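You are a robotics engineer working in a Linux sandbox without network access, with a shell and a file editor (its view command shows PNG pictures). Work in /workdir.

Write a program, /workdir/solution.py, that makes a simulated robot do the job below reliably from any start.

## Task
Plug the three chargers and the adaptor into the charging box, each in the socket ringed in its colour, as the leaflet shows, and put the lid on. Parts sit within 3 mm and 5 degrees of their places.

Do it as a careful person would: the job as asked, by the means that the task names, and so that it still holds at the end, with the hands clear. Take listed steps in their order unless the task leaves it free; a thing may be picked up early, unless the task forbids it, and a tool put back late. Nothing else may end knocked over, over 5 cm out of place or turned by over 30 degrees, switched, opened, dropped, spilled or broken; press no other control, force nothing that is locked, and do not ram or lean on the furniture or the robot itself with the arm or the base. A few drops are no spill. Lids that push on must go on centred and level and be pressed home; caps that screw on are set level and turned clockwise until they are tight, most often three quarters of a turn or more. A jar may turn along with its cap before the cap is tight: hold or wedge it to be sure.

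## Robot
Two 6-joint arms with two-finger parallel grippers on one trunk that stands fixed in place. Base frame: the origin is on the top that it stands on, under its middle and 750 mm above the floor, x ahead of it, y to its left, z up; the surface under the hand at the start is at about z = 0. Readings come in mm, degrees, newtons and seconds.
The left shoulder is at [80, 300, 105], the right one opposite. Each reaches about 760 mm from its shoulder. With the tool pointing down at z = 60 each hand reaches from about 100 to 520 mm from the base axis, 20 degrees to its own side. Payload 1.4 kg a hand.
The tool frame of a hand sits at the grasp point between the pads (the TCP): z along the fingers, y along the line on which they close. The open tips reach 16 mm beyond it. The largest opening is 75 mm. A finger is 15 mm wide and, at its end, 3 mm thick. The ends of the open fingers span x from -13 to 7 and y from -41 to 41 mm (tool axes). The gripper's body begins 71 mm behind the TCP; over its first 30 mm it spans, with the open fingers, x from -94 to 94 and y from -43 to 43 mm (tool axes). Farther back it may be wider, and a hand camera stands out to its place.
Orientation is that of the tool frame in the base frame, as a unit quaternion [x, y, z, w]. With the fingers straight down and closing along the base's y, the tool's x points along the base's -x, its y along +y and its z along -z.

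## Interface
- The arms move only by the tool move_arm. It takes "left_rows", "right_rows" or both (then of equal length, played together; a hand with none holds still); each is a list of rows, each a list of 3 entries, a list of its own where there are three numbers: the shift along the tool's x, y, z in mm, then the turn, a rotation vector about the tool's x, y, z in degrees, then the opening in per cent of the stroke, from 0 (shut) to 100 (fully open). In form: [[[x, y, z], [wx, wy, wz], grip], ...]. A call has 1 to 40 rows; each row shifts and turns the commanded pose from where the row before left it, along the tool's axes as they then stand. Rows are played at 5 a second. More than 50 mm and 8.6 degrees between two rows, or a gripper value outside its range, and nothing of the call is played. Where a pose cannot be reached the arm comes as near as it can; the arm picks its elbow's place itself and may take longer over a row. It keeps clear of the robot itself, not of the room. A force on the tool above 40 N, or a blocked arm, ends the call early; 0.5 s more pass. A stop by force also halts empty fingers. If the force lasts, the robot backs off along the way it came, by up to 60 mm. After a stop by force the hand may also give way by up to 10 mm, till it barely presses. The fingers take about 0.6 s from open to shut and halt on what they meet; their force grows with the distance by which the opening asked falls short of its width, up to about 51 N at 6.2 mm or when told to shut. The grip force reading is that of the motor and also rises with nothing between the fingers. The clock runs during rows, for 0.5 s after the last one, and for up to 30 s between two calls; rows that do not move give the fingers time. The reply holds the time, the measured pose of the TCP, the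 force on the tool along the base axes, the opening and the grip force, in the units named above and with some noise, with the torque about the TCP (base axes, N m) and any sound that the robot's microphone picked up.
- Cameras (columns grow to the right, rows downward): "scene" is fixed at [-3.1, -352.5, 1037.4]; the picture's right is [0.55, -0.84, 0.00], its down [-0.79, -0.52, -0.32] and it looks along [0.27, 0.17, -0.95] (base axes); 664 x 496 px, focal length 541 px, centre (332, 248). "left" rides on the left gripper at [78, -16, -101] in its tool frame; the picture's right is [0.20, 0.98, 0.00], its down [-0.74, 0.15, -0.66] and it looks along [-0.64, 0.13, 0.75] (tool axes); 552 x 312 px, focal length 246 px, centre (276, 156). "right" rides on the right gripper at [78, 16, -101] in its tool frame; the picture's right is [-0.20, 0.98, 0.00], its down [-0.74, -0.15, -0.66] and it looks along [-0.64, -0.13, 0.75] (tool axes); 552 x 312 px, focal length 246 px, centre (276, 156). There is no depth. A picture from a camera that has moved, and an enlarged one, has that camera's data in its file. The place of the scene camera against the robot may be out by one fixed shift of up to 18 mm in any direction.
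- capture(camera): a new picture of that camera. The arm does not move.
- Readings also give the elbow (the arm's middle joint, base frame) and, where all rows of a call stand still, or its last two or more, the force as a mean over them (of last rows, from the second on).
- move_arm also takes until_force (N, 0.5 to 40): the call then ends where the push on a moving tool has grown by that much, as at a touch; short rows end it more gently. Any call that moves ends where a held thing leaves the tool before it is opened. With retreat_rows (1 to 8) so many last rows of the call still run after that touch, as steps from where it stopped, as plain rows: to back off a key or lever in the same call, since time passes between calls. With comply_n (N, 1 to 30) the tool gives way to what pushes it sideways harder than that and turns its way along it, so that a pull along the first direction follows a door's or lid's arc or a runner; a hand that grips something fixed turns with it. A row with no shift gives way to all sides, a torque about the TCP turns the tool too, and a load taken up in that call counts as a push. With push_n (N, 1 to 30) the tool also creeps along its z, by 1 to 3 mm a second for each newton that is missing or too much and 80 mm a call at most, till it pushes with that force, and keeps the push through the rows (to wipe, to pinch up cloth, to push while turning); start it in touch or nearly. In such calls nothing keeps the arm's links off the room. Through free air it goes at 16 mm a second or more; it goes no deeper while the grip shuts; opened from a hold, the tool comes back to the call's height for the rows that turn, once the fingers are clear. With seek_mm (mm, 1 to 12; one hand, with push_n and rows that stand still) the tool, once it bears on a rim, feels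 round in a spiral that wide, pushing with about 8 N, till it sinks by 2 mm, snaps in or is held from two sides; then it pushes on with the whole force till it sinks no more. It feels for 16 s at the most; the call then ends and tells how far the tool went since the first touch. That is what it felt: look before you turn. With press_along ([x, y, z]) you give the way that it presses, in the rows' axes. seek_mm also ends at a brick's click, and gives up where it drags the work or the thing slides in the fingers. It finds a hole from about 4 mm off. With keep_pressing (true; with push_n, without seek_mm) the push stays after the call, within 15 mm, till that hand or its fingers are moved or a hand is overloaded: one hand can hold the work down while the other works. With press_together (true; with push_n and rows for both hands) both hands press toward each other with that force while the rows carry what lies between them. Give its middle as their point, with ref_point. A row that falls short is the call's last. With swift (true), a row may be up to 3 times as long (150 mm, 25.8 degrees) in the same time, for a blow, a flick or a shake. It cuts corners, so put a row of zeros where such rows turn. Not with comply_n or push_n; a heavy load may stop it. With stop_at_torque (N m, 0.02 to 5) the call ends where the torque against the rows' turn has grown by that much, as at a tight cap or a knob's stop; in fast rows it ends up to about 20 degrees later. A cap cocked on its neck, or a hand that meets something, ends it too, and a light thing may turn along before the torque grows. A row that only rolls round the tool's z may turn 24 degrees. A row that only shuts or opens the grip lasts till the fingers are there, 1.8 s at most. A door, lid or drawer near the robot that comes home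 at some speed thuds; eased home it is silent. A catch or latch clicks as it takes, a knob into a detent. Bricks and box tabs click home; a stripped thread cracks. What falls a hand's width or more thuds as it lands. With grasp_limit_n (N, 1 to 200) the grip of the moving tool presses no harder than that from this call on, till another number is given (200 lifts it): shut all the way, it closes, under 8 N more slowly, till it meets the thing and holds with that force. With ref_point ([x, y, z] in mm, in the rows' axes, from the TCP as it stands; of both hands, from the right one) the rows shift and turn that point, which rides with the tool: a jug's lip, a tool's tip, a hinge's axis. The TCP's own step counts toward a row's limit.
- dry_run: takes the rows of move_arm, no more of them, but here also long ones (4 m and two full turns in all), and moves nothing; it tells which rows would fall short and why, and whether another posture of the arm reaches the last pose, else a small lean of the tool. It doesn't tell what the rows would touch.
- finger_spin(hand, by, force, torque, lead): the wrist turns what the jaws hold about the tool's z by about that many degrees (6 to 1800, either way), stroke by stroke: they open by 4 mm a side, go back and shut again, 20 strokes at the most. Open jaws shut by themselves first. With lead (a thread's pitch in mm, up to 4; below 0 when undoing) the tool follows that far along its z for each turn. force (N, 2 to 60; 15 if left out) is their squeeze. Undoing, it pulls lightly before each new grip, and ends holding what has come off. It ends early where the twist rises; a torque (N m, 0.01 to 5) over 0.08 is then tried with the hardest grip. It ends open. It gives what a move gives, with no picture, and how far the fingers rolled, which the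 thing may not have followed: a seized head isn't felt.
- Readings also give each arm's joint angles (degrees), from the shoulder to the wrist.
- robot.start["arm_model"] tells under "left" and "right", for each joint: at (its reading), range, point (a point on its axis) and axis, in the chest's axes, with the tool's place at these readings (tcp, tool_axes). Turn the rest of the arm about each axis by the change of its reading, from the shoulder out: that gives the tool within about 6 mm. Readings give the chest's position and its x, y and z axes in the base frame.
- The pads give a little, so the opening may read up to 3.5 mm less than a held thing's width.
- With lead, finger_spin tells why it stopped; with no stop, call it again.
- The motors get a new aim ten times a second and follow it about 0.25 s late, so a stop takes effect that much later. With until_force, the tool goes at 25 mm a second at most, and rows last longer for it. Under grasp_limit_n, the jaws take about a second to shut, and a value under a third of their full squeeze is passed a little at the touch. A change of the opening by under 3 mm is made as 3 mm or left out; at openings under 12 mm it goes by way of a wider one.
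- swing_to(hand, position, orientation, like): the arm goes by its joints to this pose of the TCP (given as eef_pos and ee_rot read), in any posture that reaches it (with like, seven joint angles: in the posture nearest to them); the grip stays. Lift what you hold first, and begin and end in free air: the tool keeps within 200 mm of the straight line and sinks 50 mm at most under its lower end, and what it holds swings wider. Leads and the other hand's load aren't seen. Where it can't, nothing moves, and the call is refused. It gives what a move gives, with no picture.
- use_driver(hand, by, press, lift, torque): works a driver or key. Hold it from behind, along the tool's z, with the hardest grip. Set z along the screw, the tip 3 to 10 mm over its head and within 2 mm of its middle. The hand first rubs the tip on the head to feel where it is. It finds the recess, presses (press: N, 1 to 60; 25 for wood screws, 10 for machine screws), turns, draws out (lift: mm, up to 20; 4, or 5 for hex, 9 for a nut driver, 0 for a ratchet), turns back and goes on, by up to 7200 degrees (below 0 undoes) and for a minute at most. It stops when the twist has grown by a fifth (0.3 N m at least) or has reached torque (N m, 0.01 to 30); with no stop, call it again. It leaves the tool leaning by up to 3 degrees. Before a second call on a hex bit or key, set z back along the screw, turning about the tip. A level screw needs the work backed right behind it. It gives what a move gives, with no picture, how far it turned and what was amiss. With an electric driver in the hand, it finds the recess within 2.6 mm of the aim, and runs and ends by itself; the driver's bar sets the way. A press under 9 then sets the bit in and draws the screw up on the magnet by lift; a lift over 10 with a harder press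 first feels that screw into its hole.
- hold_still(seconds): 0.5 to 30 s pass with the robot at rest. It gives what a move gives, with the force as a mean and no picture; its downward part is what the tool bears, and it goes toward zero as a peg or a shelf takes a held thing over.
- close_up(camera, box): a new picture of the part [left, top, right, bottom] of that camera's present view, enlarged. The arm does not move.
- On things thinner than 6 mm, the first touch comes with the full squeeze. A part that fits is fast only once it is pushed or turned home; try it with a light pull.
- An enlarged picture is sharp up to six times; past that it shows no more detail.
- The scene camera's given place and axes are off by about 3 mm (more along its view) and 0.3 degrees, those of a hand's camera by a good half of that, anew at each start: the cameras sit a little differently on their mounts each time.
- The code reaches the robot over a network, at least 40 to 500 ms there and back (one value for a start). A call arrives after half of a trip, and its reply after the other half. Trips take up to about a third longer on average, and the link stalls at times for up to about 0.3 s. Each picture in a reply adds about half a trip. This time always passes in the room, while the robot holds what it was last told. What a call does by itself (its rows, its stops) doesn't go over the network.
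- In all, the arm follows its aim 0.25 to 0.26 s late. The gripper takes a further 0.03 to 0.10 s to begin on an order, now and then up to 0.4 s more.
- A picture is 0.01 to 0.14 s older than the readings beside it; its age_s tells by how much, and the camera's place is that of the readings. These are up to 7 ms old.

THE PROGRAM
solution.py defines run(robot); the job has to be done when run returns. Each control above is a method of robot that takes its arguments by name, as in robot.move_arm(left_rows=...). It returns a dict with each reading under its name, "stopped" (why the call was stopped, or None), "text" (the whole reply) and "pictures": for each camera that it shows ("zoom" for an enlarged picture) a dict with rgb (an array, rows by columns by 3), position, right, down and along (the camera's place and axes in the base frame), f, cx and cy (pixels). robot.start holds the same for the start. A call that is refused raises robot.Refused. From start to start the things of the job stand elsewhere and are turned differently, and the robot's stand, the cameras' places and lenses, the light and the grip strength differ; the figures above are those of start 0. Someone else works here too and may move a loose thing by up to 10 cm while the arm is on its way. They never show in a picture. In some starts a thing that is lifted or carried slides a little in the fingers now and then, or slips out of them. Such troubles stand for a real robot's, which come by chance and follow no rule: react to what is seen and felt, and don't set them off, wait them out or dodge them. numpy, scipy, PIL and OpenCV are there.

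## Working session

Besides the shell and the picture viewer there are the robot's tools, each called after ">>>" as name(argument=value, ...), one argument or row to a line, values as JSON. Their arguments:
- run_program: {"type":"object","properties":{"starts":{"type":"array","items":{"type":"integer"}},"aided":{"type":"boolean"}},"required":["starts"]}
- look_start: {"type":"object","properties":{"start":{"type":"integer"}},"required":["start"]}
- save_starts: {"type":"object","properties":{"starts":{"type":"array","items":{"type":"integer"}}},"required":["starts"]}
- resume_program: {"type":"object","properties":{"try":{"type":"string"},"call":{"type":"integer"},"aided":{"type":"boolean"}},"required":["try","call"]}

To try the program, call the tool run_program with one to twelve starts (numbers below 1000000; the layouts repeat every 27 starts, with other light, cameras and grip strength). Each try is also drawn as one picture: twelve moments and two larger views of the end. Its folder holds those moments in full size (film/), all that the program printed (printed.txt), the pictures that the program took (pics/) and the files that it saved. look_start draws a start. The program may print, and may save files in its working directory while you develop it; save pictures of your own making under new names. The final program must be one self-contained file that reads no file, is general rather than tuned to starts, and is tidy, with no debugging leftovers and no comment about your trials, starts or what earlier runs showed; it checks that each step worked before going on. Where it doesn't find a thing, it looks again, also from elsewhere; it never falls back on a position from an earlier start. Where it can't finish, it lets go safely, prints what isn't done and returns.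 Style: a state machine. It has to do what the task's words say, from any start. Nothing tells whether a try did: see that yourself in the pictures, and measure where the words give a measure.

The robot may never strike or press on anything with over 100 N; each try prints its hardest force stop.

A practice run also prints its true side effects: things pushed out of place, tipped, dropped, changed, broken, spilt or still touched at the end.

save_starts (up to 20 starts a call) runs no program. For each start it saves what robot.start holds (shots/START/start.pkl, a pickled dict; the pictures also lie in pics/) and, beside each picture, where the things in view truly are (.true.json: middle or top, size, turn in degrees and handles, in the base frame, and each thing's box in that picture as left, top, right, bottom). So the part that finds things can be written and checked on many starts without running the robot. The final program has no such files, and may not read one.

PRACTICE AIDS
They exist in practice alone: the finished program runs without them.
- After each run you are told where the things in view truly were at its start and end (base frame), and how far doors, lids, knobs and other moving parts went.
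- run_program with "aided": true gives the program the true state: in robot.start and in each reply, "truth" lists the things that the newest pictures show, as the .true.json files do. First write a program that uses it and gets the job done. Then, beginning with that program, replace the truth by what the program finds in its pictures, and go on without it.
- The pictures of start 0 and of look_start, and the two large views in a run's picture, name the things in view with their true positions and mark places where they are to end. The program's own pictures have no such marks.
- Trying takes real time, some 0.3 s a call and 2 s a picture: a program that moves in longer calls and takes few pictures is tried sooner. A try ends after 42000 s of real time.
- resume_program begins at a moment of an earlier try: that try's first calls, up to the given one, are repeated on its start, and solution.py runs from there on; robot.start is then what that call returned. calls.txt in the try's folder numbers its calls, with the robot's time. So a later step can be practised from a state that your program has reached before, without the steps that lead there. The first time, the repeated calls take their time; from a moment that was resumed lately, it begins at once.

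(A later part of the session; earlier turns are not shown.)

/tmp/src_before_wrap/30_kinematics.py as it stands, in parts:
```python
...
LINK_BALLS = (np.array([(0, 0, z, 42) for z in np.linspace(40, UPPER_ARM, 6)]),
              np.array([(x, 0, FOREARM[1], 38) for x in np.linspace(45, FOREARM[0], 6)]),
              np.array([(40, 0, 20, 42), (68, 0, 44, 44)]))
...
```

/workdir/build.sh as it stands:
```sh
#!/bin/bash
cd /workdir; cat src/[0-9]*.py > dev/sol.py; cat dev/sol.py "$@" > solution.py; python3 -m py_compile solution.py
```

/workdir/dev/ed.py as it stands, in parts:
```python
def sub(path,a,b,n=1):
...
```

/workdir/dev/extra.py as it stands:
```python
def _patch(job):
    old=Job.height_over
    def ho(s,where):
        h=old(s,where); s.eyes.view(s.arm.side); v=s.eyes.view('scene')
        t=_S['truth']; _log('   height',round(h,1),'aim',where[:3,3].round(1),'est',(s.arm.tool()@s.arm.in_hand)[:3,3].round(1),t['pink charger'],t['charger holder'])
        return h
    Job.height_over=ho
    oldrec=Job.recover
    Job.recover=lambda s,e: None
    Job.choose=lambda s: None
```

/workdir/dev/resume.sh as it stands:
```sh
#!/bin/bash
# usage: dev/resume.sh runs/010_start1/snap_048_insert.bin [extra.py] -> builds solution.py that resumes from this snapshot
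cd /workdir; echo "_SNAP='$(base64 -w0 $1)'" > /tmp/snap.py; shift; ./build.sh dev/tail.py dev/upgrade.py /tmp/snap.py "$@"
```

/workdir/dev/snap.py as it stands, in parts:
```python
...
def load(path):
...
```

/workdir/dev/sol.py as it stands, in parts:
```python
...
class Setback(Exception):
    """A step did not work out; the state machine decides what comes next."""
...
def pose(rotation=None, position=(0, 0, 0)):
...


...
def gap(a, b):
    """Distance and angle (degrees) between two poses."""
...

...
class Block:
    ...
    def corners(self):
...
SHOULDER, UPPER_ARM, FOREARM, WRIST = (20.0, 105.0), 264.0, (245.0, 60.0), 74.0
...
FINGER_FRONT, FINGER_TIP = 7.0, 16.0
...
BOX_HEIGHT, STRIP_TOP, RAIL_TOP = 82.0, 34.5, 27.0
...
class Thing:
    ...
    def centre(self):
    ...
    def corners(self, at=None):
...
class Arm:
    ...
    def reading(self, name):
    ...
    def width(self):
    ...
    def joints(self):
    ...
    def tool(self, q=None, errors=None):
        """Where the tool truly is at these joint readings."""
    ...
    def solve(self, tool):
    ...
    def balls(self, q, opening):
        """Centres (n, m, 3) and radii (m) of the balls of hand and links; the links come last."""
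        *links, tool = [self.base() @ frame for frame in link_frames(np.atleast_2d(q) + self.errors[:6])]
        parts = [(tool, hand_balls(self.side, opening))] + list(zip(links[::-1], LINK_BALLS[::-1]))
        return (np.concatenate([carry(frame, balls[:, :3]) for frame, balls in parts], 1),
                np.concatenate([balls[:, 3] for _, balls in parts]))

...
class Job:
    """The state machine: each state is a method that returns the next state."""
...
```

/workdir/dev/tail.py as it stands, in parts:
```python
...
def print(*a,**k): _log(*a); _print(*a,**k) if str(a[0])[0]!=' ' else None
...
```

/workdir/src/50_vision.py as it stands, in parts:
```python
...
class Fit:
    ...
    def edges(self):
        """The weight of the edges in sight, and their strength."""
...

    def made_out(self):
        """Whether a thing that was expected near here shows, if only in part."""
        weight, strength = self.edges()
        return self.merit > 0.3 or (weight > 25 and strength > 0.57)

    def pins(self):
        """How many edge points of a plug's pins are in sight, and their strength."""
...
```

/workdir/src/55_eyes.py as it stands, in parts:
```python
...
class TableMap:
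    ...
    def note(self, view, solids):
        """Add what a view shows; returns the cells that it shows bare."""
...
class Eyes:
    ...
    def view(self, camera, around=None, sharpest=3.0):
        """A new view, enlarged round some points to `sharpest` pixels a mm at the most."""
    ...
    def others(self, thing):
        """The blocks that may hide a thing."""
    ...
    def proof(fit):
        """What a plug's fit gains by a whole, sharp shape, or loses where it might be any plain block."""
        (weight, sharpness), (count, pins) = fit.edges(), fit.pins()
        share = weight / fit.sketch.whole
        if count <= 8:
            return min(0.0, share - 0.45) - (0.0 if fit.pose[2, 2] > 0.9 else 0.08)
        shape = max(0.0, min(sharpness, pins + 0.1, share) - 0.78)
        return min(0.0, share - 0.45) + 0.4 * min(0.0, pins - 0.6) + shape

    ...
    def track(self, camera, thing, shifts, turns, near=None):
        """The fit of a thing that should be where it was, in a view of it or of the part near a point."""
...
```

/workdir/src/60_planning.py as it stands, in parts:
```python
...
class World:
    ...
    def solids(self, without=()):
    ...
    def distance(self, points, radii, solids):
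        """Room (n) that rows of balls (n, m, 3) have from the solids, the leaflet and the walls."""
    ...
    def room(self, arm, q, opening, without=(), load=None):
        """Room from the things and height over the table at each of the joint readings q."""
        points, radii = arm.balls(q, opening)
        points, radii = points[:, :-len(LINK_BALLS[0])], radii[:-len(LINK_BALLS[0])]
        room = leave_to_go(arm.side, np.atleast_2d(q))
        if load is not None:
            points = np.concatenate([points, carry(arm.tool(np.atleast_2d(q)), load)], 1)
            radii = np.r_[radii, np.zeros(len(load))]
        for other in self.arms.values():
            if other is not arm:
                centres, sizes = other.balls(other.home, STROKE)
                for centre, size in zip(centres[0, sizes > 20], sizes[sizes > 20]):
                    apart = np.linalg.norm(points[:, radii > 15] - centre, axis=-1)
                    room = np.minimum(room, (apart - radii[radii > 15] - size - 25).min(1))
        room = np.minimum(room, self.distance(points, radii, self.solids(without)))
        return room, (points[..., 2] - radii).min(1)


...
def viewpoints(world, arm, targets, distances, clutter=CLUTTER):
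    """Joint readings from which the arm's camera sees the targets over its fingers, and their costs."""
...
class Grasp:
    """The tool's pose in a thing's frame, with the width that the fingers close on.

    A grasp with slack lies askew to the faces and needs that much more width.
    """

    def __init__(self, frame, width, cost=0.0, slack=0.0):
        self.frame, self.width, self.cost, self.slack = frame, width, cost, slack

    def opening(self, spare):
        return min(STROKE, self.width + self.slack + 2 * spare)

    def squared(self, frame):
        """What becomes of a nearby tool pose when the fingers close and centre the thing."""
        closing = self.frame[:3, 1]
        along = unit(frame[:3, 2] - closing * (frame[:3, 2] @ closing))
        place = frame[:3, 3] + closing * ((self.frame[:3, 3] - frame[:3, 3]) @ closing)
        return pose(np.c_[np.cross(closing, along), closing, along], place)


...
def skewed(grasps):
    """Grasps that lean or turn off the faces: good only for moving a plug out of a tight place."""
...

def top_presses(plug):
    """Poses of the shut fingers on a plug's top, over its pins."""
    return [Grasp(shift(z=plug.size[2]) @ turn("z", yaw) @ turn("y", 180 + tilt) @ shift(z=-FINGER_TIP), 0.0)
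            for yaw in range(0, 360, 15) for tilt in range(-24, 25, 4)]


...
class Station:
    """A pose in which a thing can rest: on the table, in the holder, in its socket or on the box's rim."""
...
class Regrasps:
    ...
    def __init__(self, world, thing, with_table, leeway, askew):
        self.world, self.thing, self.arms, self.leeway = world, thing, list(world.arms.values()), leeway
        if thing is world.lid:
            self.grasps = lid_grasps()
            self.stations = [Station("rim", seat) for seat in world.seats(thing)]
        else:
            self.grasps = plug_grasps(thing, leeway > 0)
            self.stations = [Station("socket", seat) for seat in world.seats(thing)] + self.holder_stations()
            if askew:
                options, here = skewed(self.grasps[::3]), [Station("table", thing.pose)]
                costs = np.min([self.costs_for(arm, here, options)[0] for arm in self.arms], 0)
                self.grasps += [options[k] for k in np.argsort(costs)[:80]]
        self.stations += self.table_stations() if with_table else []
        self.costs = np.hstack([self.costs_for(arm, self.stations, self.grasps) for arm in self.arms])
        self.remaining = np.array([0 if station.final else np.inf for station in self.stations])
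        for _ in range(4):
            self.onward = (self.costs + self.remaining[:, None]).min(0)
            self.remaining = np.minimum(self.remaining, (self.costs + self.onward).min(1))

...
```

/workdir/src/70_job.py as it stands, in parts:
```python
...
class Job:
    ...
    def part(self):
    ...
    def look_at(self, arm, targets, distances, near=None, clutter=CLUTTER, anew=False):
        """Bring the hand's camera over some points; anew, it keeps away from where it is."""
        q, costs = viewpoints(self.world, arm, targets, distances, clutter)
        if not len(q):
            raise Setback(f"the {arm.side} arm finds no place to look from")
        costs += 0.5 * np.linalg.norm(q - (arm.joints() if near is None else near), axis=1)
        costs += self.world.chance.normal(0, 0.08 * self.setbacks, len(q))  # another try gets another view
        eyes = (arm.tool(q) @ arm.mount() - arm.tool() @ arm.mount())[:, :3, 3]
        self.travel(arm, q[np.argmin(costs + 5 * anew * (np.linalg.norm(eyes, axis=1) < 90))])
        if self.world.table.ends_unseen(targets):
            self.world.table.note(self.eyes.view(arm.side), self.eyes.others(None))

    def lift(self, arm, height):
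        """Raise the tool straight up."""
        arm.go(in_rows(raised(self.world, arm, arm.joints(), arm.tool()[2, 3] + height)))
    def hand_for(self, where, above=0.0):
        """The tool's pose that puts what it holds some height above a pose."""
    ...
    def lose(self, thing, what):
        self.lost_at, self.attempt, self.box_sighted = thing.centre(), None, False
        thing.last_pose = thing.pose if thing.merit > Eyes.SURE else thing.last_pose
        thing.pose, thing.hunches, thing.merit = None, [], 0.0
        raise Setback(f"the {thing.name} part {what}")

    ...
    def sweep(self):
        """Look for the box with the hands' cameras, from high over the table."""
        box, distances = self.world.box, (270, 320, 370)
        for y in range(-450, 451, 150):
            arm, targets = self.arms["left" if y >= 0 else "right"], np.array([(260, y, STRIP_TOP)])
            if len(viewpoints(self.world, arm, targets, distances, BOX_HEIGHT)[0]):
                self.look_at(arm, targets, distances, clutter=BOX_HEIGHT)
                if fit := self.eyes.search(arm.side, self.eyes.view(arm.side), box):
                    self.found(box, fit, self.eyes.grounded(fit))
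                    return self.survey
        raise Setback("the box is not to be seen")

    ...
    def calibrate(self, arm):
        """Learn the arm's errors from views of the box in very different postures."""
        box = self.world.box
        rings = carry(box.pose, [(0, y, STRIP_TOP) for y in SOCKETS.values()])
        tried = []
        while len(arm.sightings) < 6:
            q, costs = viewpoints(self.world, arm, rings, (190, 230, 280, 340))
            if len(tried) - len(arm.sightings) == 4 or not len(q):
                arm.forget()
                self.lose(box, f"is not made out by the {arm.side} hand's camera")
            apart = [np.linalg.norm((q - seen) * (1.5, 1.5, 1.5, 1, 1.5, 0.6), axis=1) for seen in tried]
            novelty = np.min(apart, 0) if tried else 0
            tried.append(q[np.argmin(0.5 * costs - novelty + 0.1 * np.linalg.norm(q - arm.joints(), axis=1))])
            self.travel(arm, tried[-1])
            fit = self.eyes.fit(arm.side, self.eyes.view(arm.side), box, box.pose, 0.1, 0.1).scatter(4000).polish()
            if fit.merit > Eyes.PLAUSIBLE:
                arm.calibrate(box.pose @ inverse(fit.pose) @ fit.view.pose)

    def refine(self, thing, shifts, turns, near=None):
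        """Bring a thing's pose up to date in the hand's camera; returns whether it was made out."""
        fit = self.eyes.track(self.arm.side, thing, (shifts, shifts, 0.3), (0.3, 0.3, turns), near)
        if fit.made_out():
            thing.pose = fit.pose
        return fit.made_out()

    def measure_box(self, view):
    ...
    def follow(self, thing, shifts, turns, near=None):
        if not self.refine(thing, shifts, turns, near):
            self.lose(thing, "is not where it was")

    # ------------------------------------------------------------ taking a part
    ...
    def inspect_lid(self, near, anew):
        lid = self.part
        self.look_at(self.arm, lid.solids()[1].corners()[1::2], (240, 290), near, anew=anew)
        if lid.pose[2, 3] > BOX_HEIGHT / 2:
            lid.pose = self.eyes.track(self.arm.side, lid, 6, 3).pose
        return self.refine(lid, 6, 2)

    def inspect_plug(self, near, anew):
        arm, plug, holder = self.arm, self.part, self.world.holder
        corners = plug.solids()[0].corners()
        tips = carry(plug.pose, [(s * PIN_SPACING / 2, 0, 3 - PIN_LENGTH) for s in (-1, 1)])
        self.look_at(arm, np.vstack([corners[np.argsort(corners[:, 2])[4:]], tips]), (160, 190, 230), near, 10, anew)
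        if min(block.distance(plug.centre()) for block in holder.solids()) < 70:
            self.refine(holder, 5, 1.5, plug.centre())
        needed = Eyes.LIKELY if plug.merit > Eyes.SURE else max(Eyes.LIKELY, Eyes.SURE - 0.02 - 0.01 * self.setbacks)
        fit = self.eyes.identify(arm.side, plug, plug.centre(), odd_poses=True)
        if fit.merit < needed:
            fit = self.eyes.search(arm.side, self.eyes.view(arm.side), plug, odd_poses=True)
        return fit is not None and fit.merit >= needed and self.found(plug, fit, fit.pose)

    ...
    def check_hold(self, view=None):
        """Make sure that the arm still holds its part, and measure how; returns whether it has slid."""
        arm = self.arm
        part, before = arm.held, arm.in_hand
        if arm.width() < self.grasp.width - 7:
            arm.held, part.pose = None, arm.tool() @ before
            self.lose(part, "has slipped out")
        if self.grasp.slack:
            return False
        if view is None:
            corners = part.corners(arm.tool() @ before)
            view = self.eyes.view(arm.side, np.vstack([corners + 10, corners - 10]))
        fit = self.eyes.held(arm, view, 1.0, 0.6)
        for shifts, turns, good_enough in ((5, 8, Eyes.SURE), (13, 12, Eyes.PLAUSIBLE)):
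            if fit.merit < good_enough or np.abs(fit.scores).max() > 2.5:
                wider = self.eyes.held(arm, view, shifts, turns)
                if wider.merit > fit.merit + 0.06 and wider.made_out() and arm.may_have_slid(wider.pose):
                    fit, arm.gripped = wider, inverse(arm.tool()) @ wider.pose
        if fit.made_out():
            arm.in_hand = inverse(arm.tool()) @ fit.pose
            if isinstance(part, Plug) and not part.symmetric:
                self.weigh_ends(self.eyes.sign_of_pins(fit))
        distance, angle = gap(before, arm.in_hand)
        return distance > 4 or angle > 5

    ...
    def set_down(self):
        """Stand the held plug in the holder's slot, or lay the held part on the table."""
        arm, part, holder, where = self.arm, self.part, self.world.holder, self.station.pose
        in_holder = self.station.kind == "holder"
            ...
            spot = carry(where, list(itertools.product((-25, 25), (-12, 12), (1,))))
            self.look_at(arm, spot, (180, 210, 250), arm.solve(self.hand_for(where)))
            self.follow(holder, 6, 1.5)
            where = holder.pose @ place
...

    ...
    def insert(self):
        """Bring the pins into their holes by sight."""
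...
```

```bash
cd /workdir && cp -r src /tmp/src_before_ctx12 && python3 - <<'E'
import sys; sys.path.insert(0,'dev')
from ed import *
# 1. hidden plug at the hover pose
sub('70_job.py','''        """Bring a thing's pose up to date in the hand's camera; returns whether it was made out."""
        fit = self.eyes.track(self.arm.side, thing, (shifts, shifts, 0.3), (0.3, 0.3, turns), near)
        if fit.made_out():
            thing.pose = fit.pose
        return fit.made_out()
''','''        """Bring a thing's pose up to date in the hand's camera, if it is made out; returns the fit."""
        fit = self.eyes.track(self.arm.side, thing, (shifts, shifts, 0.3), (0.3, 0.3, turns), near)
        if fit.made_out():
            thing.pose = fit.pose
        return fit
''')
sub('70_job.py','''        if not self.refine(thing, shifts, turns, near):
            self.lose(thing, "is not where it was")
''','''        """Refine a thing's pose or give it up for lost; a plug that other things hide keeps its pose."""
        fit = self.refine(thing, shifts, turns, near)
        if not fit.made_out() and not (isinstance(thing, Plug) and fit.share() < 0.4):
            self.lose(thing, "is not where it was")
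''')
sub('70_job.py','''        return self.refine(lid, 6, 2)
''','''        return self.refine(lid, 6, 2).made_out()
''')
sub('50_vision.py','''    def made_out(self):''','''    def share(self):
        """The part of the thing's edges that is in sight."""
        return self.edges()[0] / self.sketch.whole

    def made_out(self):''')
sub('55_eyes.py','''        (weight, sharpness), (count, pins) = fit.edges(), fit.pins()
        share = weight / fit.sketch.whole
''','''        share, sharpness, (count, pins) = fit.share(), fit.edges()[1], fit.pins()
''')
sub('70_job.py','''        self.lost_at, self.attempt, self.box_sighted = thing.centre(), None, False
''','''        self.lost_at, self.box_sighted = thing.centre(), False
''')
sub('70_job.py','''            arm.held, part.pose = None, arm.tool() @ before
''','''            arm.held, self.attempt, part.pose = None, None, arm.tool() @ before
''')
# 3. no place to look from
sub('70_job.py','''        """Bring the hand's camera over some points; anew, it keeps away from where it is."""
        q, costs = viewpoints(self.world, arm, targets, distances, clutter)
        if not len(q):
            raise Setback(f"the {arm.side} arm finds no place to look from")
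''','''        """Bring the hand's camera over some points, anew from elsewhere; returns whether there was room for it."""
        q, costs = viewpoints(self.world, arm, targets, distances, clutter)
        if not len(q):
            return False
''')
sub('70_job.py','''            self.world.table.note(self.eyes.view(arm.side), self.eyes.others(None))

''','''            self.world.table.note(self.eyes.view(arm.side), self.eyes.others(None))
        return True

''')
sub('70_job.py','''        box, distances = self.world.box, (270, 320, 370)
        for y in range(-450, 451, 150):
            arm, targets = self.arms["left" if y >= 0 else "right"], np.array([(260, y, STRIP_TOP)])
            if len(viewpoints(self.world, arm, targets, distances, BOX_HEIGHT)[0]):
                self.look_at(arm, targets, distances, clutter=BOX_HEIGHT)
                if fit''','''        box = self.world.box
        for y in range(-450, 451, 150):
            arm = self.arms["left" if y >= 0 else "right"]
            if self.look_at(arm, np.array([(260, y, STRIP_TOP)]), (270, 320, 370), clutter=BOX_HEIGHT):
                if fit''')
sub('70_job.py','''        self.look_at(self.arm, lid.solids()[1].corners()[1::2], (240, 290), near, anew=anew)
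''','''        if not self.look_at(self.arm, lid.solids()[1].corners()[1::2], (240, 290), near, anew=anew):
            return False
''')
sub('70_job.py','''        self.look_at(arm, np.vstack([corners[np.argsort(corners[:, 2])[4:]], tips]), (160, 190, 230), near, 10, anew)
''','''        targets = np.vstack([corners[np.argsort(corners[:, 2])[4:]], tips])
        if not self.look_at(arm, targets, (160, 190, 230), near, 10, anew):
            return False
''')
sub('70_job.py','''            self.look_at(arm, spot, (180, 210, 250), arm.solve(self.hand_for(where)))
''','''            if not self.look_at(arm, spot, (180, 210, 250), arm.solve(self.hand_for(where))):
                raise Setback(f"the {arm.side} arm finds no place to see the holder from")
''')
# 2. lengthwise grasps
sub('60_planning.py','''def top_presses(plug):''','''def lengthwise(plug):
    """Grasps from a plug's top to its face beside the pins: good only for moving it out of a narrow gap."""
    grasps = []
    for sign, side, tilt in itertools.product((1, -1), (1, -1), np.radians(range(-36, 37, 4))):
        closing, along = np.array([0, 0, sign]), np.array([math.sin(tilt), -side * math.cos(tilt), 0])
        tip = plug.middle + (0, side * (4.5 + 6.5 * abs(along[0])), 0)
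        frame = pose(np.c_[np.cross(closing, along), closing, along], tip - FINGER_TIP * along)
        grasps.append(Grasp(frame, plug.size[2], 2.0, slack=1.0))
    return grasps


def top_presses(plug):''')
sub('60_planning.py','''                options, here = skewed(self.grasps[::3]), [Station("table", thing.pose)]
''','''                options, here = skewed(self.grasps[::3]) + lengthwise(thing), [Station("table", thing.pose)]
''')
sub('60_planning.py','''    A grasp with slack lies askew to the faces and needs that much more width.''','''    A grasp with slack is a makeshift, often askew to the faces, and needs that much more width.''')
E
./build.sh dev/tail.py; awk 'length>120' src/*.py; ls runs/058_start17/snap_{09,10,51,52,53}*; ls runs/058_start10/snap_{68,69}*; grep -n 'DROP\|SETBACK' runs/058_start17/log.txt | head -24 | cut -c1-170
```

```text
runs/058_start17/snap_092_choose.bin
runs/058_start17/snap_092_inspect.bin
runs/058_start17/snap_096_choose.bin
runs/058_start17/snap_097_take.bin
runs/058_start17/snap_1000_withdraw.bin
runs/058_start17/snap_1004_choose.bin
runs/058_start17/snap_1004_inspect.bin
runs/058_start17/snap_1005_withdraw.bin
runs/058_start17/snap_1009_choose.bin
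runs/058_start17/snap_1009_inspect.bin
runs/058_start17/snap_100_withdraw.bin
runs/058_start17/snap_1010_withdraw.bin
runs/058_start17/snap_1014_choose.bin
runs/058_start17/snap_1014_inspect.bin
runs/058_start17/snap_1015_put_back.bin
runs/058_start17/snap_1019_finish.bin
runs/058_start17/snap_1019_lay_down.bin
runs/058_start17/snap_1020_report.bin
runs/058_start17/snap_104_choose.bin
runs/058_start17/snap_104_survey.bin
runs/058_start17/snap_108_choose.bin
runs/058_start17/snap_108_inspect.bin
runs/058_start17/snap_516_choose.bin
runs/058_start17/snap_516_inspect.bin
runs/058_start17/snap_520_choose.bin
runs/058_start17/snap_520_withdraw.bin
runs/058_start17/snap_524_choose.bin
runs/058_start17/snap_524_survey.bin
runs/058_start17/snap_533_choose.bin
runs/058_start17/snap_533_inspect.bin
runs/058_start17/snap_537_choose.bin
runs/058_start17/snap_537_withdraw.bin
runs/058_start10/snap_682_choose.bin
runs/058_start10/snap_682_survey.bin
runs/058_start10/snap_686_choose.bin
runs/058_start10/snap_686_inspect.bin
runs/058_start10/snap_690_choose.bin
runs/058_start10/snap_691_take.bin
runs/058_start10/snap_694_withdraw.bin
runs/058_start10/snap_698_choose.bin
runs/058_start10/snap_698_survey.bin
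65:[79] ## DROP blue to socket row 10/26 from [372. -80. 190.] -> [362.0, -63.0, 18.0] tilt 77 yaw -138.0 [-4.0, 40.0]
66:[79] !! SETBACK TEST
68:[83] !! SETBACK the blue part has slipped out
80:[100] !! SETBACK the blue part is not where it was
92:[116] !! SETBACK the blue part is not where it was
103:[131] !! SETBACK the blue part is not where it was
114:[146] !! SETBACK the blue part is not where it was
125:[161] !! SETBACK the blue part is not where it was
136:[176] !! SETBACK the blue part is not where it was
147:[191] !! SETBACK the blue part is not where it was
158:[206] !! SETBACK the blue part is not where it was
169:[221] !! SETBACK the blue part is not where it was
185:[242] !! SETBACK the fingers did not close on the blue part
193:[254] !! SETBACK the blue part is not where it was
204:[269] !! SETBACK the blue part is not where it was
215:[284] !! SETBACK the blue part is not where it was
246:[320] !! SETBACK the fingers did not close on the blue part
257:[340] !! SETBACK the left arm stays short of its aim
272:[365] ## DROP blue to table row 10/24 from [ 375. -156.   90.] -> [315.0, -218.0, 17.0] tilt 90 yaw -79.0 [0.0, 34.0]
273:[365] !! SETBACK TEST
275:[369] !! SETBACK the blue part has slipped out
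370:[498] ## DROP black to table row 13/26 from [ 280. -124.  116.] -> [263.0, -77.0, 17.0] tilt 90 yaw -86.0 [0.0, 34.0]
371:[498] !! SETBACK TEST
373:[502] !! SETBACK the black part has slipped out
```

```bash
cd /workdir && cat > /tmp/stop1.py <<'E'

_np=Job.next_part
def _np2(s):
    _np(s); return s.finish
_np2.__name__='next_part'
Job.next_part=_np2
E
dev/resume.sh runs/058_start17/snap_516_choose.bin /tmp/stop1.py
```

```text
(no output)
```

>>> resume_program(
  try="058_start17",
  call=516,
  aided=true,
)

```text
start 17: the program ran to its end; ended at 1675 s after 99 calls; force stops 0; side effects: none; picture: runs/059_start17/film.png
truly, at the start (base frame, mm): blue charger middle [209.0, -100.0, 13.0], turned -108.0 degrees; black charger middle [124.0, -87.0, 17.0], turned 118.0 degrees; pink charger middle [111.0, 54.0, 14.0], turned 112.0 degrees; grey adaptor middle [275.0, -280.0, 20.0], turned -180.0 degrees; charging box lid middle [273.0, 310.0, 18.0], turned 4.0 degrees; charger holder middle [320.0, -155.0, 14.0], turned -90.0 degrees; battery cover middle [350.0, 450.0, 8.0], turned -105.0 degrees; charging box cord middle [543.0, -148.0, 21.0]; leaflet middle [577.0, 127.0, 133.0], turned -91.0 degrees; charging box middle [270.0, 80.0, 41.0], turned -90.0 degrees; camera body middle [337.0, 534.0, 18.0], turned -78.0 degrees; charging box plug middle [687.0, -220.0, 160.0], turned -90.0 degrees; leaflet middle [559.0, 690.0, 133.0], turned -90.0 degrees
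truly, at the end (base frame, mm): blue charger middle [270.0, 167.0, 42.0], turned -91.0 degrees; black charger middle [269.0, 115.0, 46.0], turned -91.0 degrees; pink charger middle [111.0, 54.0, 14.0], turned 112.0 degrees; grey adaptor middle [275.0, -282.0, 20.0], turned 176.0 degrees; charging box lid middle [273.0, 310.0, 18.0], turned 4.0 degrees; camera battery middle [230.0, 460.0, 14.0], turned -15.0 degrees; steel thumb nut middle [225.0, 550.0, 8.0], turned 90.0 degrees; camera body middle [337.0, 534.0, 18.0], turned -78.0 degrees; battery cover middle [350.0, 450.0, 8.0], turned -105.0 degrees; charger holder middle [320.0, -153.0, 14.0], turned -90.0 degrees; charging box cord middle [540.0, -151.0, 21.0]; charging box middle [268.0, 79.0, 41.0], turned -91.0 degrees; leaflet middle [559.0, 690.0, 133.0], turned -90.0 degrees
Not done: the pink part, the grey part, the lid part.
```

```bash
cd /workdir && grep '==\|SETBACK' runs/059_start17/log.txt | cut -c1-150; dev/resume.sh runs/058_start17/snap_096_choose.bin /tmp/stop1.py
```

```text
[516] == choose  t=1421 real=0
[516] == inspect  t=1421 real=18
[520] == choose  t=1465 real=37
[521] == take black left w42 tilt -9 q[-60.  43. -26.  70.  -2.  29.] t=1465 real=62
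[532] == bring  t=1504 real=76
[533] == set_down table [130. -62.  17.] tilt -8 q[-78.  29.  -5.  67.  -6.  75.] t=1504 real=83
[539] == choose  t=1524 real=98
[539] == inspect  t=1524 real=99
[544] == choose  t=1539 real=111
[545] == take black right w40 tilt -48 q[ 47. -17.  60.  28.  46. -62.] t=1539 real=114
[555] == bring  t=1559 real=128
[556] == set_down holder [ 365. -153.   26.] tilt 44 q[-1. 17. 33. 40. 44. 92.] t=1559 real=131
[570] == choose  t=1590 real=164
[570] == inspect  t=1590 real=165
[574] == choose  t=1601 real=175
[575] == take black right w40 tilt -18 q[ 24.  12.  17.  52.  17. -61.] t=1601 real=177
[586] == bring  t=1622 real=191
[587] == insert socket [268. 115.  34.] tilt -18 q[ 65.  41. -28.  68. -16.  68.] t=1622 real=193
[605] == push_home  t=1652 real=228
[613] == check_plug  t=1668 real=249
[614] == next_part  t=1668 real=250
[614] == finish  t=1668 real=250
[615] == report  t=1674 real=254
```

>>> resume_program(
  try="058_start17",
  call=96,
  aided=true,
)

```text
start 17: the program ran to its end; ended at 536 s after 141 calls; force stops 0; side effects: none; picture: runs/060_start17/film.png
truly, at the start (base frame, mm): blue charger middle [209.0, -100.0, 13.0], turned -108.0 degrees; black charger middle [124.0, -87.0, 17.0], turned 118.0 degrees; pink charger middle [111.0, 54.0, 14.0], turned 112.0 degrees; grey adaptor middle [275.0, -280.0, 20.0], turned -180.0 degrees; charging box lid middle [273.0, 310.0, 18.0], turned 4.0 degrees; charger holder middle [320.0, -155.0, 14.0], turned -90.0 degrees; battery cover middle [350.0, 450.0, 8.0], turned -105.0 degrees; charging box cord middle [543.0, -148.0, 21.0]; leaflet middle [577.0, 127.0, 133.0], turned -91.0 degrees; charging box middle [270.0, 80.0, 41.0],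 turned -90.0 degrees; camera body middle [337.0, 534.0, 18.0], turned -78.0 degrees; charging box plug middle [687.0, -220.0, 160.0], turned -90.0 degrees; leaflet middle [559.0, 690.0, 133.0], turned -90.0 degrees
truly, at the end (base frame, mm): blue charger middle [270.0, 169.0, 42.0], turned 91.0 degrees; black charger middle [124.0, -87.0, 17.0], turned 118.0 degrees; pink charger middle [111.0, 54.0, 14.0], turned 112.0 degrees; grey adaptor middle [275.0, -280.0, 20.0], turned -180.0 degrees; charging box lid middle [273.0, 310.0, 18.0], turned 4.0 degrees; camera battery middle [230.0, 460.0, 14.0], turned -15.0 degrees; steel thumb nut middle [225.0, 550.0, 8.0], turned 90.0 degrees; camera body middle [337.0, 534.0, 18.0], turned -78.0 degrees; battery cover middle [350.0, 450.0, 8.0], turned -105.0 degrees; charger holder middle [320.0, -154.0, 14.0], turned -90.0 degrees; charging box cord middle [545.0, -147.0, 21.0]; charging box middle [271.0, 81.0, 41.0], turned -89.0 degrees; leaflet middle [559.0, 690.0, 133.0], turned -90.0 degrees
setback take the fingers did not close on the blue part; Not done: the black part, the pink part, the grey part, the lid part.
```

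```bash
cd /workdir && grep -n 'SETBACK\|DROP' runs/058_start17/log.txt | sed -n 25,60p | cut -c1-140; grep -n '\[84[0-9]\]\|\[83[5-9]\]' runs/058_start17/log.txt | cut -c1-260
```

```text
388:[520] !! SETBACK the black part cannot be taken where it lies
403:[537] !! SETBACK the black part cannot be taken where it lies
418:[554] !! SETBACK the black part cannot be taken where it lies
433:[571] !! SETBACK the black part cannot be taken where it lies
450:[592] !! SETBACK the black part is not where it was
465:[609] !! SETBACK the black part cannot be taken where it lies
480:[626] !! SETBACK the black part cannot be taken where it lies
495:[643] !! SETBACK the black part cannot be taken where it lies
518:[670] !! SETBACK the black part cannot be taken where it lies
533:[687] !! SETBACK the black part cannot be taken where it lies
561:[721] !! SETBACK the black part is not where it was
651:[847] !! SETBACK the right arm was stopped in row 13 (right hand): the arm was blocked; the commanded pose is now the measured one
696:[907] !! SETBACK the black part is not where it was
757:[990] !! SETBACK the left arm finds no place to look from
761:[995] !! SETBACK the left arm finds no place to look from
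765:[1000] !! SETBACK the left arm finds no place to look from
769:[1005] !! SETBACK the left arm finds no place to look from
773:[1010] !! SETBACK the left arm finds no place to look from
777:[1015] !! SETBACK the left arm finds no place to look from
641:[835]   identify black m0.33 sh0.98 st0.58 li0.96 ha0.74 pin48/0.83 moved [-0.3 -0.  -0.3] [ 0.4  0.  -1.2] err [-20.2 264.1  38. ]
642:[836]   identify black m0.07 sh0.74 st0.30 li0.91 ha0.55 pin9/0.97 moved [-0.7 -0.1  0.5] [-0.2  0.  -0.2] err [-261.8  113.7    9.3]
643:[837]   identify black m0.09 sh0.39 st0.60 li0.96 ha0.56 pin0/0.00 moved [-0.   3.9  1.3] [12.4  2.5 -1.5] err [ 52.7 351.3   9. ]
644:[841]   identify black m0.00 sh0.72 st0.36 li0.91 ha0.68 pin0/0.00 moved [ 0.4 -0.1 -0.4] [ 0.  -0.1  0.1] err [-204.5  222.9    0.3]
645:[842]   identify black m-0.13 sh0.29 st0.50 li0.90 ha0.92 pin24/0.38 moved [ 0.2 -0.2  0.7] [ 0.1 -0.  -0.1] err [ 7.6 33.6 34.3]
646:[843]   identify black m0.07 sh1.00 st0.39 li0.94 ha0.70 pin48/0.61 moved [-0.1  2.8  8. ] [-0.8 -4.6 -4.6] err [-284.3   55.2   10.5]
647:[844]   identify black m0.11 sh0.23 st0.74 li0.94 ha0.18 pin24/0.80 moved [ 0.8 -2.6  0. ] [2.5 0.2 1.2] err [ 3.  24.6 -3. ]
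648:[845]   identify black m0.01 sh0.99 st0.37 li0.95 ha0.87 pin48/0.44 moved [ 0.3  0.  -0.2] [ 0.  -0.1 -4.3] err [-267.5  155.    10.8]
649:[846]   identify black m0.09 sh0.44 st0.45 li0.96 ha0.57 pin0/0.00 moved [ 0.2 -0.4  0. ] [ 0.   0.1 -0.5] err [-234.5  286.9    3.2]
650:[847]    move {} [0.7 0.4 0.2] [ 0.1  0.2 -0.1] ['the right upper arm leant on something, up to 11 N', 'stopped in row 13 (right hand): the arm was blocked; the commanded pose is now the measured one']
651:[847] !! SETBACK the right arm was stopped in row 13 (right hand): the arm was blocked; the commanded pose is now the measured one
652:[847] == withdraw  t=2884 real=3538
```

```bash
cd /workdir && sed -n 1,120p src/30_kinematics.py; cat > /tmp/a.py <<'E'
import sys; sys.path.insert(0,'/workdir/dev')
from snap import *
job=load('runs/058_start17/snap_847_withdraw.bin'); w=job.world
for a in job.arms.values():
    q=a.joints(); print(a.side,np.degrees(q), 'tool',a.tool()[:3,3],'elbow',a.reading('elbow'))
    P,R=a.balls(q,75); P=P[0]; n=len(LINK_BALLS[0])
    print(np.c_[P[-n:],R[-n:]])
    for i,b in enumerate(w.solids()):
        d=(b.distance(P)-R); 
        if d.min()<30: print(i,type(b).__name__,b.corners().min(0),b.corners().max(0),d.min().round(1),d.argmin(),len(d))
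print(w.table.side)
E
python3 /tmp/a.py; sed -n 845,849p runs/058_start17/calls.txt | cut -c1-200
```

```text
# ---------------------------------------------------------------- an arm's shape

BASES = {"left": np.array([60.0, 300.0, 0.0]), "right": np.array([60.0, -300.0, 0.0])}
SHOULDER, UPPER_ARM, FOREARM, WRIST = (20.0, 105.0), 264.0, (245.0, 60.0), 74.0
FLANGE = turn("y", 90) @ shift(44.0, 0, 166.3)
JOINT_LIMITS = np.radians([[-140, 140], [-80, 110], [-66, 85], [-88, 88], [-72, 72], [-118, 118]])
STIFFNESS = np.array([80, 80, 80, 10, 10, 10]) * 1e3  # of the joints, N mm a radian
STROKE = 75.0
FINGER_BACK = ([-75, -56, -50, -32, 16], [-96, -96, -75, -48, -6])  # tool z, x of the slanted edge
FINGER_THICKNESS = ([-75, -52, -12, 16], [21, 21, 7, 3])
FINGER_FRONT, FINGER_TIP = 7.0, 16.0


def camera_mount(side):
    s = 1 if side == "right" else -1
    axes = [[-0.203 * s, 0.9792, 0], [-0.7385, -0.153 * s, -0.6567], [-0.643, -0.1333 * s, 0.7542]]
    return pose(Rotation.from_matrix(np.array(axes).T).as_matrix(), (77.8, 16.05 * s, -101.35))


def link_frames(q):
    """Frames of upper arm, forearm, wrist and tool over the arm's base, for joints (..., 6)."""
    q = np.moveaxis(np.asarray(q, float), -1, 0)
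    upper = spin(2, q[0]) @ shift(SHOULDER[0], 0, SHOULDER[1]) @ spin(1, q[1])
    fore = upper @ shift(z=UPPER_ARM) @ spin(1, q[2])
    wrist = fore @ shift(FOREARM[0], 0, FOREARM[1]) @ spin(1, q[3])
    return upper, fore, wrist, wrist @ shift(WRIST) @ spin(2, q[4]) @ spin(0, q[5]) @ FLANGE


def solve_joints(tool):
    """Joints for tool poses (..., 4, 4) over the arm's base; NaN beyond its length."""
    hub = tool @ inverse(FLANGE)
    yaw = np.arctan2(hub[..., 1, 3], hub[..., 0, 3])
    hub = spin(2, -yaw) @ hub
    pitch = np.arctan2(-hub[..., 2, 0], hub[..., 0, 0])
    out = hub[..., 0, 3] - SHOULDER[0] - WRIST * np.cos(pitch)
    up = hub[..., 2, 3] - SHOULDER[1] + WRIST * np.sin(pitch)
    span = np.hypot(out, up)
    cosine = (UPPER_ARM ** 2 + span ** 2 - math.hypot(*FOREARM) ** 2) / (2 * UPPER_ARM * span)
    lean = np.arctan2(out, up) - np.arccos(np.where(np.abs(cosine) <= 1, cosine, np.nan))
    slope = np.arctan2(UPPER_ARM * np.cos(lean) - up, out - UPPER_ARM * np.sin(lean))
    slope = slope + math.atan2(FOREARM[1], FOREARM[0])
    return np.stack([yaw, lean, slope - lean, pitch - slope,
                     np.arcsin(np.clip(hub[..., 1, 0], -1, 1)),
                     np.arctan2(-hub[..., 1, 2], hub[..., 1, 1])], -1)


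def joint_margin(q):
    """Degrees to the nearest joint limit; negative where the joints cannot be had."""
    margin = np.minimum(q - JOINT_LIMITS[:, 0], JOINT_LIMITS[:, 1] - q).min(-1)
    return np.degrees(np.nan_to_num(margin, nan=-1.0))


def push_lead(q, point):
    """How far joints (..., 6) must be led for each newton that a point of the tool bears straight down.

    The joints are springs of unlike stiffness: a command that merely lies deeper would tip the tool.
    """
    nearby = np.asarray(q)[..., None, :] + 1e-4 * np.vstack([np.zeros(6), np.eye(6)])
    heights = link_frames(nearby)[3][..., 2, :] @ np.r_[point, 1]
    return (heights[..., :1] - heights[..., 1:]) / 1e-4 / STIFFNESS


def in_rows(corners):
    """A path of joint readings cut into rows, with a short rest at each corner."""
    rows = []
    for a, b in zip(corners[:-1], corners[1:]):
        tools = link_frames(np.linspace(a, b, 9))[3]
        distance, angle = np.max([gap(s, t) for s, t in zip(tools[:-1], tools[1:])], 0) * 8
        count = math.ceil(max(distance / 35, angle / 7.5, 1e-6))
        rows += list(np.linspace(a, b, count + 1)[1:]) + [b] * (count > 1)
    return np.array(rows + [corners[-1]])


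def hand_balls(side, opening):
    """Balls (x, y, z, radius) that fill the hand, swollen by the doubt about its turn."""
    balls = []
    for z in (14, 9, 3, -4, -12, -21, -31, -42, -54, -64):
        radius = np.interp(z, *FINGER_THICKNESS) / 2
        low, high = np.interp(z, *FINGER_BACK) + radius, FINGER_FRONT - radius
        for x in np.linspace(low, high, int((high - low) / (3 + radius)) + 2):
            balls += [(x, s * (opening / 2 + radius), z, radius) for s in (-1, 1)]
    balls += [(x, y, -80, 17) for x in np.linspace(-82, -7, 4) for y in (-30, -10, 10, 30)]
    balls += [(-44, 0, -110, 31), (-44, 0, -140, 31), (-44, 0, -170, 36), (-86, 0, -104, 16)]
    lens = np.array([88, 18 if side == "right" else -18, -112])
    balls += [(*((1 - t) * np.array([-15, 0, -126]) + t * lens), 7) for t in np.linspace(0.15, 0.8, 6)]
    balls = np.array(balls + [(*lens, 17)], float)
    balls[:, 3] += 0.025 * np.linalg.norm(balls[:, :3], axis=1)
    return balls


LINK_BALLS = (np.array([(0, 0, z, 42) for z in np.linspace(40, UPPER_ARM, 6)]),
              np.array([(x, 0, FOREARM[1], 38) for x in np.linspace(45, FOREARM[0], 6)]),
              np.array([(40, 0, 20, 42), (68, 0, 44, 44)]))


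def leave_to_go(side, q):
    """By how many mm the robot, which keeps a hand off its own body, allows joint readings (..., 6)."""
    balls = [(x, s * y, z, radius) for s in (-1, 1)
             for x, y, z, radius in ((-8, 34, -19, 47), (-4, 51, -64, 43), (-55, 29, -63, 64))]
    balls = np.array(balls + [(83, 18 if side == "right" else -18, -118, 44)], float)
    upper, _, _, tool = link_frames(q)
    centres = carry(tool, balls[:, :3]) + BASES[side]
    body = [Block(base - (11, 79, 100), base + (11, 79, 54)) for base in BASES.values()] + [Post(np.eye(4), 10, 900)]
    distances = [block.distance(centres) for block in body]
    distances.append(Post(np.eye(4), 18.5, UPPER_ARM).distance(carry(inverse(upper) @ tool, balls[:, :3])))
    return (np.min(distances, 0) - balls[:, 3]).min(-1)


def finger_outlines(opening, margin=1.5):
    """Corner points of convex pieces that cover the fingers and the palm in a picture."""
    pieces = []
    for s in (-1, 1):
        for levels in ((FINGER_TIP + margin, -12), (-12, -32, -52, -75)):
            pieces.append(np.array([
                (x, s * (opening / 2 + y), z) for z in levels
                for x in (FINGER_FRONT + margin, np.interp(z, *FINGER_BACK) - margin)
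                for y in (-margin, np.interp(z, *FINGER_THICKNESS) + margin)]))
    return pieces + [Block((-96, -60, -75), (FINGER_FRONT, 60, -62)).corners()]


left [ 50.2 -10.2   9.3  84.8  -0.5   0.3] tool [182.4 466.8 188.2] elbow [43.1, 279.0, 365.0]
[[ 45.4 313.5 142.2  42. ]
 [ 40.2 306.6 186.2  42. ]
 [ 34.9 299.7 230.2  42. ]
 [ 29.7 292.9 274.1  42. ]
 [ 24.5 286.  318.1  42. ]
 [ 19.2 279.2 362.1  42. ]]
21 Post [ 12. 252.   0.] [108. 348. 140.] -39.8 153 159
right [ 96.  -38.4  27.   67.2  -9.2  75.6] tool [ 26.4 -94.2 206.7] elbow [74.8, -443.0, 312.0]
[[  63.8 -303.7  135.4   42. ]
 [  66.6 -331.3  170.5   42. ]
 [  69.5 -358.9  205.6   42. ]
 [  72.3 -386.6  240.8   42. ]
 [  75.2 -414.2  275.9   42. ]
 [  78.  -441.9  311.    42. ]]
22 Post [  12. -348.    0.] [ 108. -252.  140.] -46.6 153 159
25 Block [-300.  -24.    0.] [ 20.  24. 900.] 27.3 1 159
-496.0
845 2873.5 s close_up
846 2876.0 s close_up
847 2884.1 s move_arm
848 2885.9 s move_arm
849 2887.2 s move_arm
```

```bash
cd /workdir && python3 - <<'E'
import sys; sys.path.insert(0,'dev')
from ed import *
sub('30_kinematics.py','''LINK_BALLS = (np.array([(0, 0, z, 42) for z in np.linspace(40, UPPER_ARM, 6)]),''','''LINK_BALLS = (np.array([(0, 0, UPPER_ARM, 50)] + [(0, 0, z, 42) for z in (220, 175, 130, 85, 40)]),''')
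sub('30_kinematics.py','''              np.array([(40, 0, 20, 42), (68, 0, 44, 44)]))
''','''              np.array([(40, 0, 20, 42), (68, 0, 44, 44)]))
SHOULDER_BALLS = 3  # so many of the upper arm's balls lie at its own shoulder
''')
sub('60_planning.py','''points[:, :-len(LINK_BALLS[0])], radii[:-len(LINK_BALLS[0])]''','''points[:, :-SHOULDER_BALLS], radii[:-SHOULDER_BALLS]''')
sub('40_arm.py','''of the balls of hand and links; the links come last."""''','''of the balls of hand and links, from the fingers to the shoulder."""''')
E
grep -n "LINK_BALLS" src/*.py dev/*.py | grep -v sol.py; ./build.sh dev/tail.py; cat dev/plantest2.py | head -50
```

```text
src/30_kinematics.py:91:LINK_BALLS = (np.array([(0, 0, UPPER_ARM, 50)] + [(0, 0, z, 42) for z in (220, 175, 130, 85, 40)]),
src/40_arm.py:68:        parts = [(tool, hand_balls(self.side, opening))] + list(zip(links[::-1], LINK_BALLS[::-1]))
dev/clean_055.py:265:LINK_BALLS = (np.array([(0, 0, z, 42) for z in np.linspace(40, UPPER_ARM, 6)]),
dev/clean_055.py:463:        parts = [(tool, hand_balls(self.side, opening))] + list(zip(links[::-1], LINK_BALLS[::-1]))
dev/clean_055.py:1325:        points, radii = points[:, :-len(LINK_BALLS[0])], radii[:-len(LINK_BALLS[0])]
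dev/sol_old.py:264:LINK_BALLS = (np.array([(0, 0, z, 42) for z in np.linspace(40, UPPER_ARM, 6)]),
dev/sol_old.py:462:        parts = [(tool, hand_balls(self.side, opening))] + list(zip(links[::-1], LINK_BALLS[::-1]))
dev/sol_old.py:1267:        points, radii = points[:, :-len(LINK_BALLS[0])], radii[:-len(LINK_BALLS[0])]
from fake import *
import fake,truth as tr,glob,os,types
ALL=sorted(int(os.path.basename(d)) for d in glob.glob('/workdir/shots/*'))
_lt=tr.load_truth
def merged(s):
    th={}
    for k in ALL:
        if k%27==s%27: th={**_lt(k),**th}
    return th
fake.load_truth=merged
part=int(sys.argv[1])
for rep in range(4):
  for s in range(part,27,2):
    w,arms=setup(s); rng=np.random.default_rng(100*rep+s)
    for a in arms.values():
        a.errors[:6]=np.radians(np.r_[rng.normal(0,[.8,.4,.4]),(-4.8,4.8,-4.8,rng.normal(0,2))[rep],rng.choice([-3,3]),rng.choice([-5,5])])
    out=f'{s} e{np.degrees(arms["right"].errors[3:6]).round()}:'; t0=time.time()
    for p in w.plugs+[w.lid]:
        if p.pose is None: out+=f' |{p.name[:3]} ?'; continue
        out+=f' |{p.name[:3]}'; J=types.SimpleNamespace(world=w,part=p)
        for k in range(6):
            c,arm,g=Job.cheapest(J,lambda plan:plan.first_grasp()); lw=J.plan.leeway
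            out+={0:'',3:'*',1.5:'!',5:'#'}[lw]
            if not np.isfinite(c): out+=' NONE'; p.pose=w.seats(p)[0]; break
            c2,stn=J.plan.next_station(arm,g)
            out+=(f'({c:.0f})' if k==0 else '')+f"{arm.side[0].upper()}{stn.kind[0]}"; p.pose=stn.pose
            if stn.final: break
        else: out+=' LOOP'
    print(out,f'{time.time()-t0:.0f}s',flush=True)
```

```bash
cd /workdir && cat > /tmp/b.py <<'E'
import sys,glob; sys.path.insert(0,'/workdir/dev')
from snap import *
import sol
n=0; bad=[]
for f in sorted(glob.glob('runs/05[238]_*/snap_*_bring.bin')+glob.glob('runs/05[238]_*/snap_*_push_home.bin')+glob.glob('runs/05[238]_*/snap_*_check_lid.bin')):
    try: job=load(f)
    except Exception as e: continue
    w=job.world; a=job.arm; q=a.joints(); n+=1
    P,R=a.balls(q,75); P=P[:,-6:-3]; R=R[-6:-3]
    d=w.distance(P,R,w.solids())[0]; h=(P[0,:,2]-R).min()
    if d<25 or h<45: bad.append((f[5:],round(d),round(h),np.degrees(q[:2]).round().tolist()))
print(n,len(bad)); [print(b) for b in bad[:20]]
E
python3 /tmp/b.py
```

```text
454 1
('052_start240/snap_277_bring.bin', -7, 209, [100.0, -35.0])
```

```bash
cd /workdir/dev && sed 's/for rep in range(4)/for rep in (3,)/' plantest2.py > plantest3.py && (OMP_NUM_THREADS=1 timeout 560 python3 plantest3.py 0 > /tmp/p0.txt 2>&1 & OMP_NUM_THREADS=1 timeout 560 python3 plantest3.py 1 > /tmp/p1.txt 2>&1; wait); cat /tmp/p0.txt /tmp/p1.txt | sort -n | cut -c1-150
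```

```text
0 e[0. 3. 5.]: |blu(3)Rs |bla(8)RhRs |pin(13)LtRhRs |gre(13)RtRhRs |lid(3)Rr 13s
1 e[-0.  3.  5.]: |blu(3)Rs |bla(7)RhRs |pin(13)LtRhRs |gre(14)RtRhRs |lid(3)Lr 15s
2 e[5. 3. 5.]: |blu(11)RtRhRs |bla(15)RtRhRs |pin(13)RtRhRs |gre(16)RtRhRhRs |lid(3)Rr 28s
3 e[-3.  3. -5.]: |blu(13)LtRhLs |bla(11)RtRhLs |pin(13)LtRhRs |gre(14)LtRhLs |lid(3)Lr 32s
4 e[ 2.  3. -5.]: |blu(12)RtRhLs |bla(7)RhRs |pin(8)RhRs |gre(12)RtRhLs |lid(3)Lr 22s
5 e[2. 3. 5.]: |blu(4)Ls |bla(7)RhLs |pin(4)Rs |gre(13)LtRhLs |lid(3)Lr 15s
6 e[-0.  3.  5.]: |blu(12)RtRhLs |bla(7)RhRs |pin(12)RtRhRs |gre(10)RhLs |lid(3)Lr 22s
7 e[-5.  3. -5.]: |blu(10)RhRs |bla(7)RhLs |pin(8)LhRs |gre(12)RtRhLs |lid(3)Lr 16s
8 e[-1. -3. -5.]: |blu(8)RhRs |bla(11)RtRhRs |pin!(21)LtRhRs |gre(10)RhRs |lid(3)Rr 39s
9 e[ 2.  3. -5.]: |blu(12)RtRhRs |bla(12)RtRhRs |pin(12)RtRhRs |gre(10)RhRs |lid(3)Rr 17s
10 e[ 1.  3. -5.]: |blu(12)LtRhLs |bla(12)LtRhLs |pin(8)RhRs |gre(11)RhLs |lid(3)Lr 25s
11 e[ 1. -3. -5.]: |blu(12)RtRhRs |bla(12)RtRhRs |pin(12)RtRhRs |gre(9)RhRs |lid(3)Rr 22s
12 e[ 4. -3.  5.]: |blu(12)RtRhLs |bla(11)LtRhRs |pin(8)RhRs |gre(13)LtRhLs |lid(3)Lr 28s
13 e[0. 3. 5.]: |blu(12)RtRhRs |bla(7)RhRs |pin(12)RtRhRs |gre(15)RtRhRs |lid(3)Rr 17s
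14 e[-0.  3.  5.]: |blu(12)RtRhRs |bla(8)RhRs |pin(12)RtRhRs |gre(15)RtRhRs |lid(3)Rr 20s
15 e[-0.  3. -5.]: |blu(12)LtRhLs |bla*(13)RhRs |pin(14)RtRhRs |gre(12)RtRhLs |lid(3)Lr 42s
16 e[-2.  3.  5.]: |blu(3)Rs |bla(12)RtRhRs |pin(13)RtRhRs |gre(4)Rs |lid(3)Rr 8s
17 e[ 0. -3.  5.]: |blu(9)RhRs |bla(12)LtRhRs |pin(13)LtLhRs |gre(12)RtRhLs |lid(3)Lr 27s
18 e[1. 3. 5.]: |blu(7)RhRs |bla(7)RhRs |pin(12)RtRhRs |gre(15)RtRhRs |lid(3)Rr 18s
19 e[ 1.  3. -5.]: |blu(13)RtRhRs |bla(11)RtRhRs |pin(8)RhRs |gre(14)RtRhRs |lid(3)Rr 24s
20 e[-1. -3.  5.]: |blu(13)RtRhLs |bla(12)RtRhRs |pin(14)RtRhRs |gre(9)RhLs |lid(3)Lr 31s
21 e[ 3. -3.  5.]: |blu(12)RtRhRs |bla(9)RhRs |pin(4)Rs |gre(14)RtRhRs |lid(3)Rr 16s
22 e[-1. -3.  5.]: |blu(3)Rs |bla(11)RtRhRs |pin(8)RhRs |gre(12)RhRs |lid(3)Rr 13s
23 e[ 4.  3. -5.]: |blu(8)RhLs |bla(8)RhRs |pin(12)LtRhRs |gre(9)RhLs |lid(3)Lr 20s
24 e[ 6. -3.  5.]: |blu(12)RtRhLs |bla(12)RtRhRs |pin(14)RtRhRs |gre(9)RhLs |lid(3)Lr 32s
25 e[-4. -3.  5.]: |blu(15)LtLhRs |bla(11)RtRhRs |pin(9)LhRs |gre(14)RtLhRs |lid(3)Lr 25s
26 e[ 3. -3. -5.]: |blu(12)RtRhRs |bla(11)RtRhRs |pin(13)RtRhRs |gre(17)RtRhRhRs |lid(3)Rr 23s
```

```bash
cd /workdir && ./build.sh && cp solution.py dev/clean_061.py && wc -l solution.py && awk 'length>120' solution.py | wc -l
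```

```text
2332 solution.py
0
```

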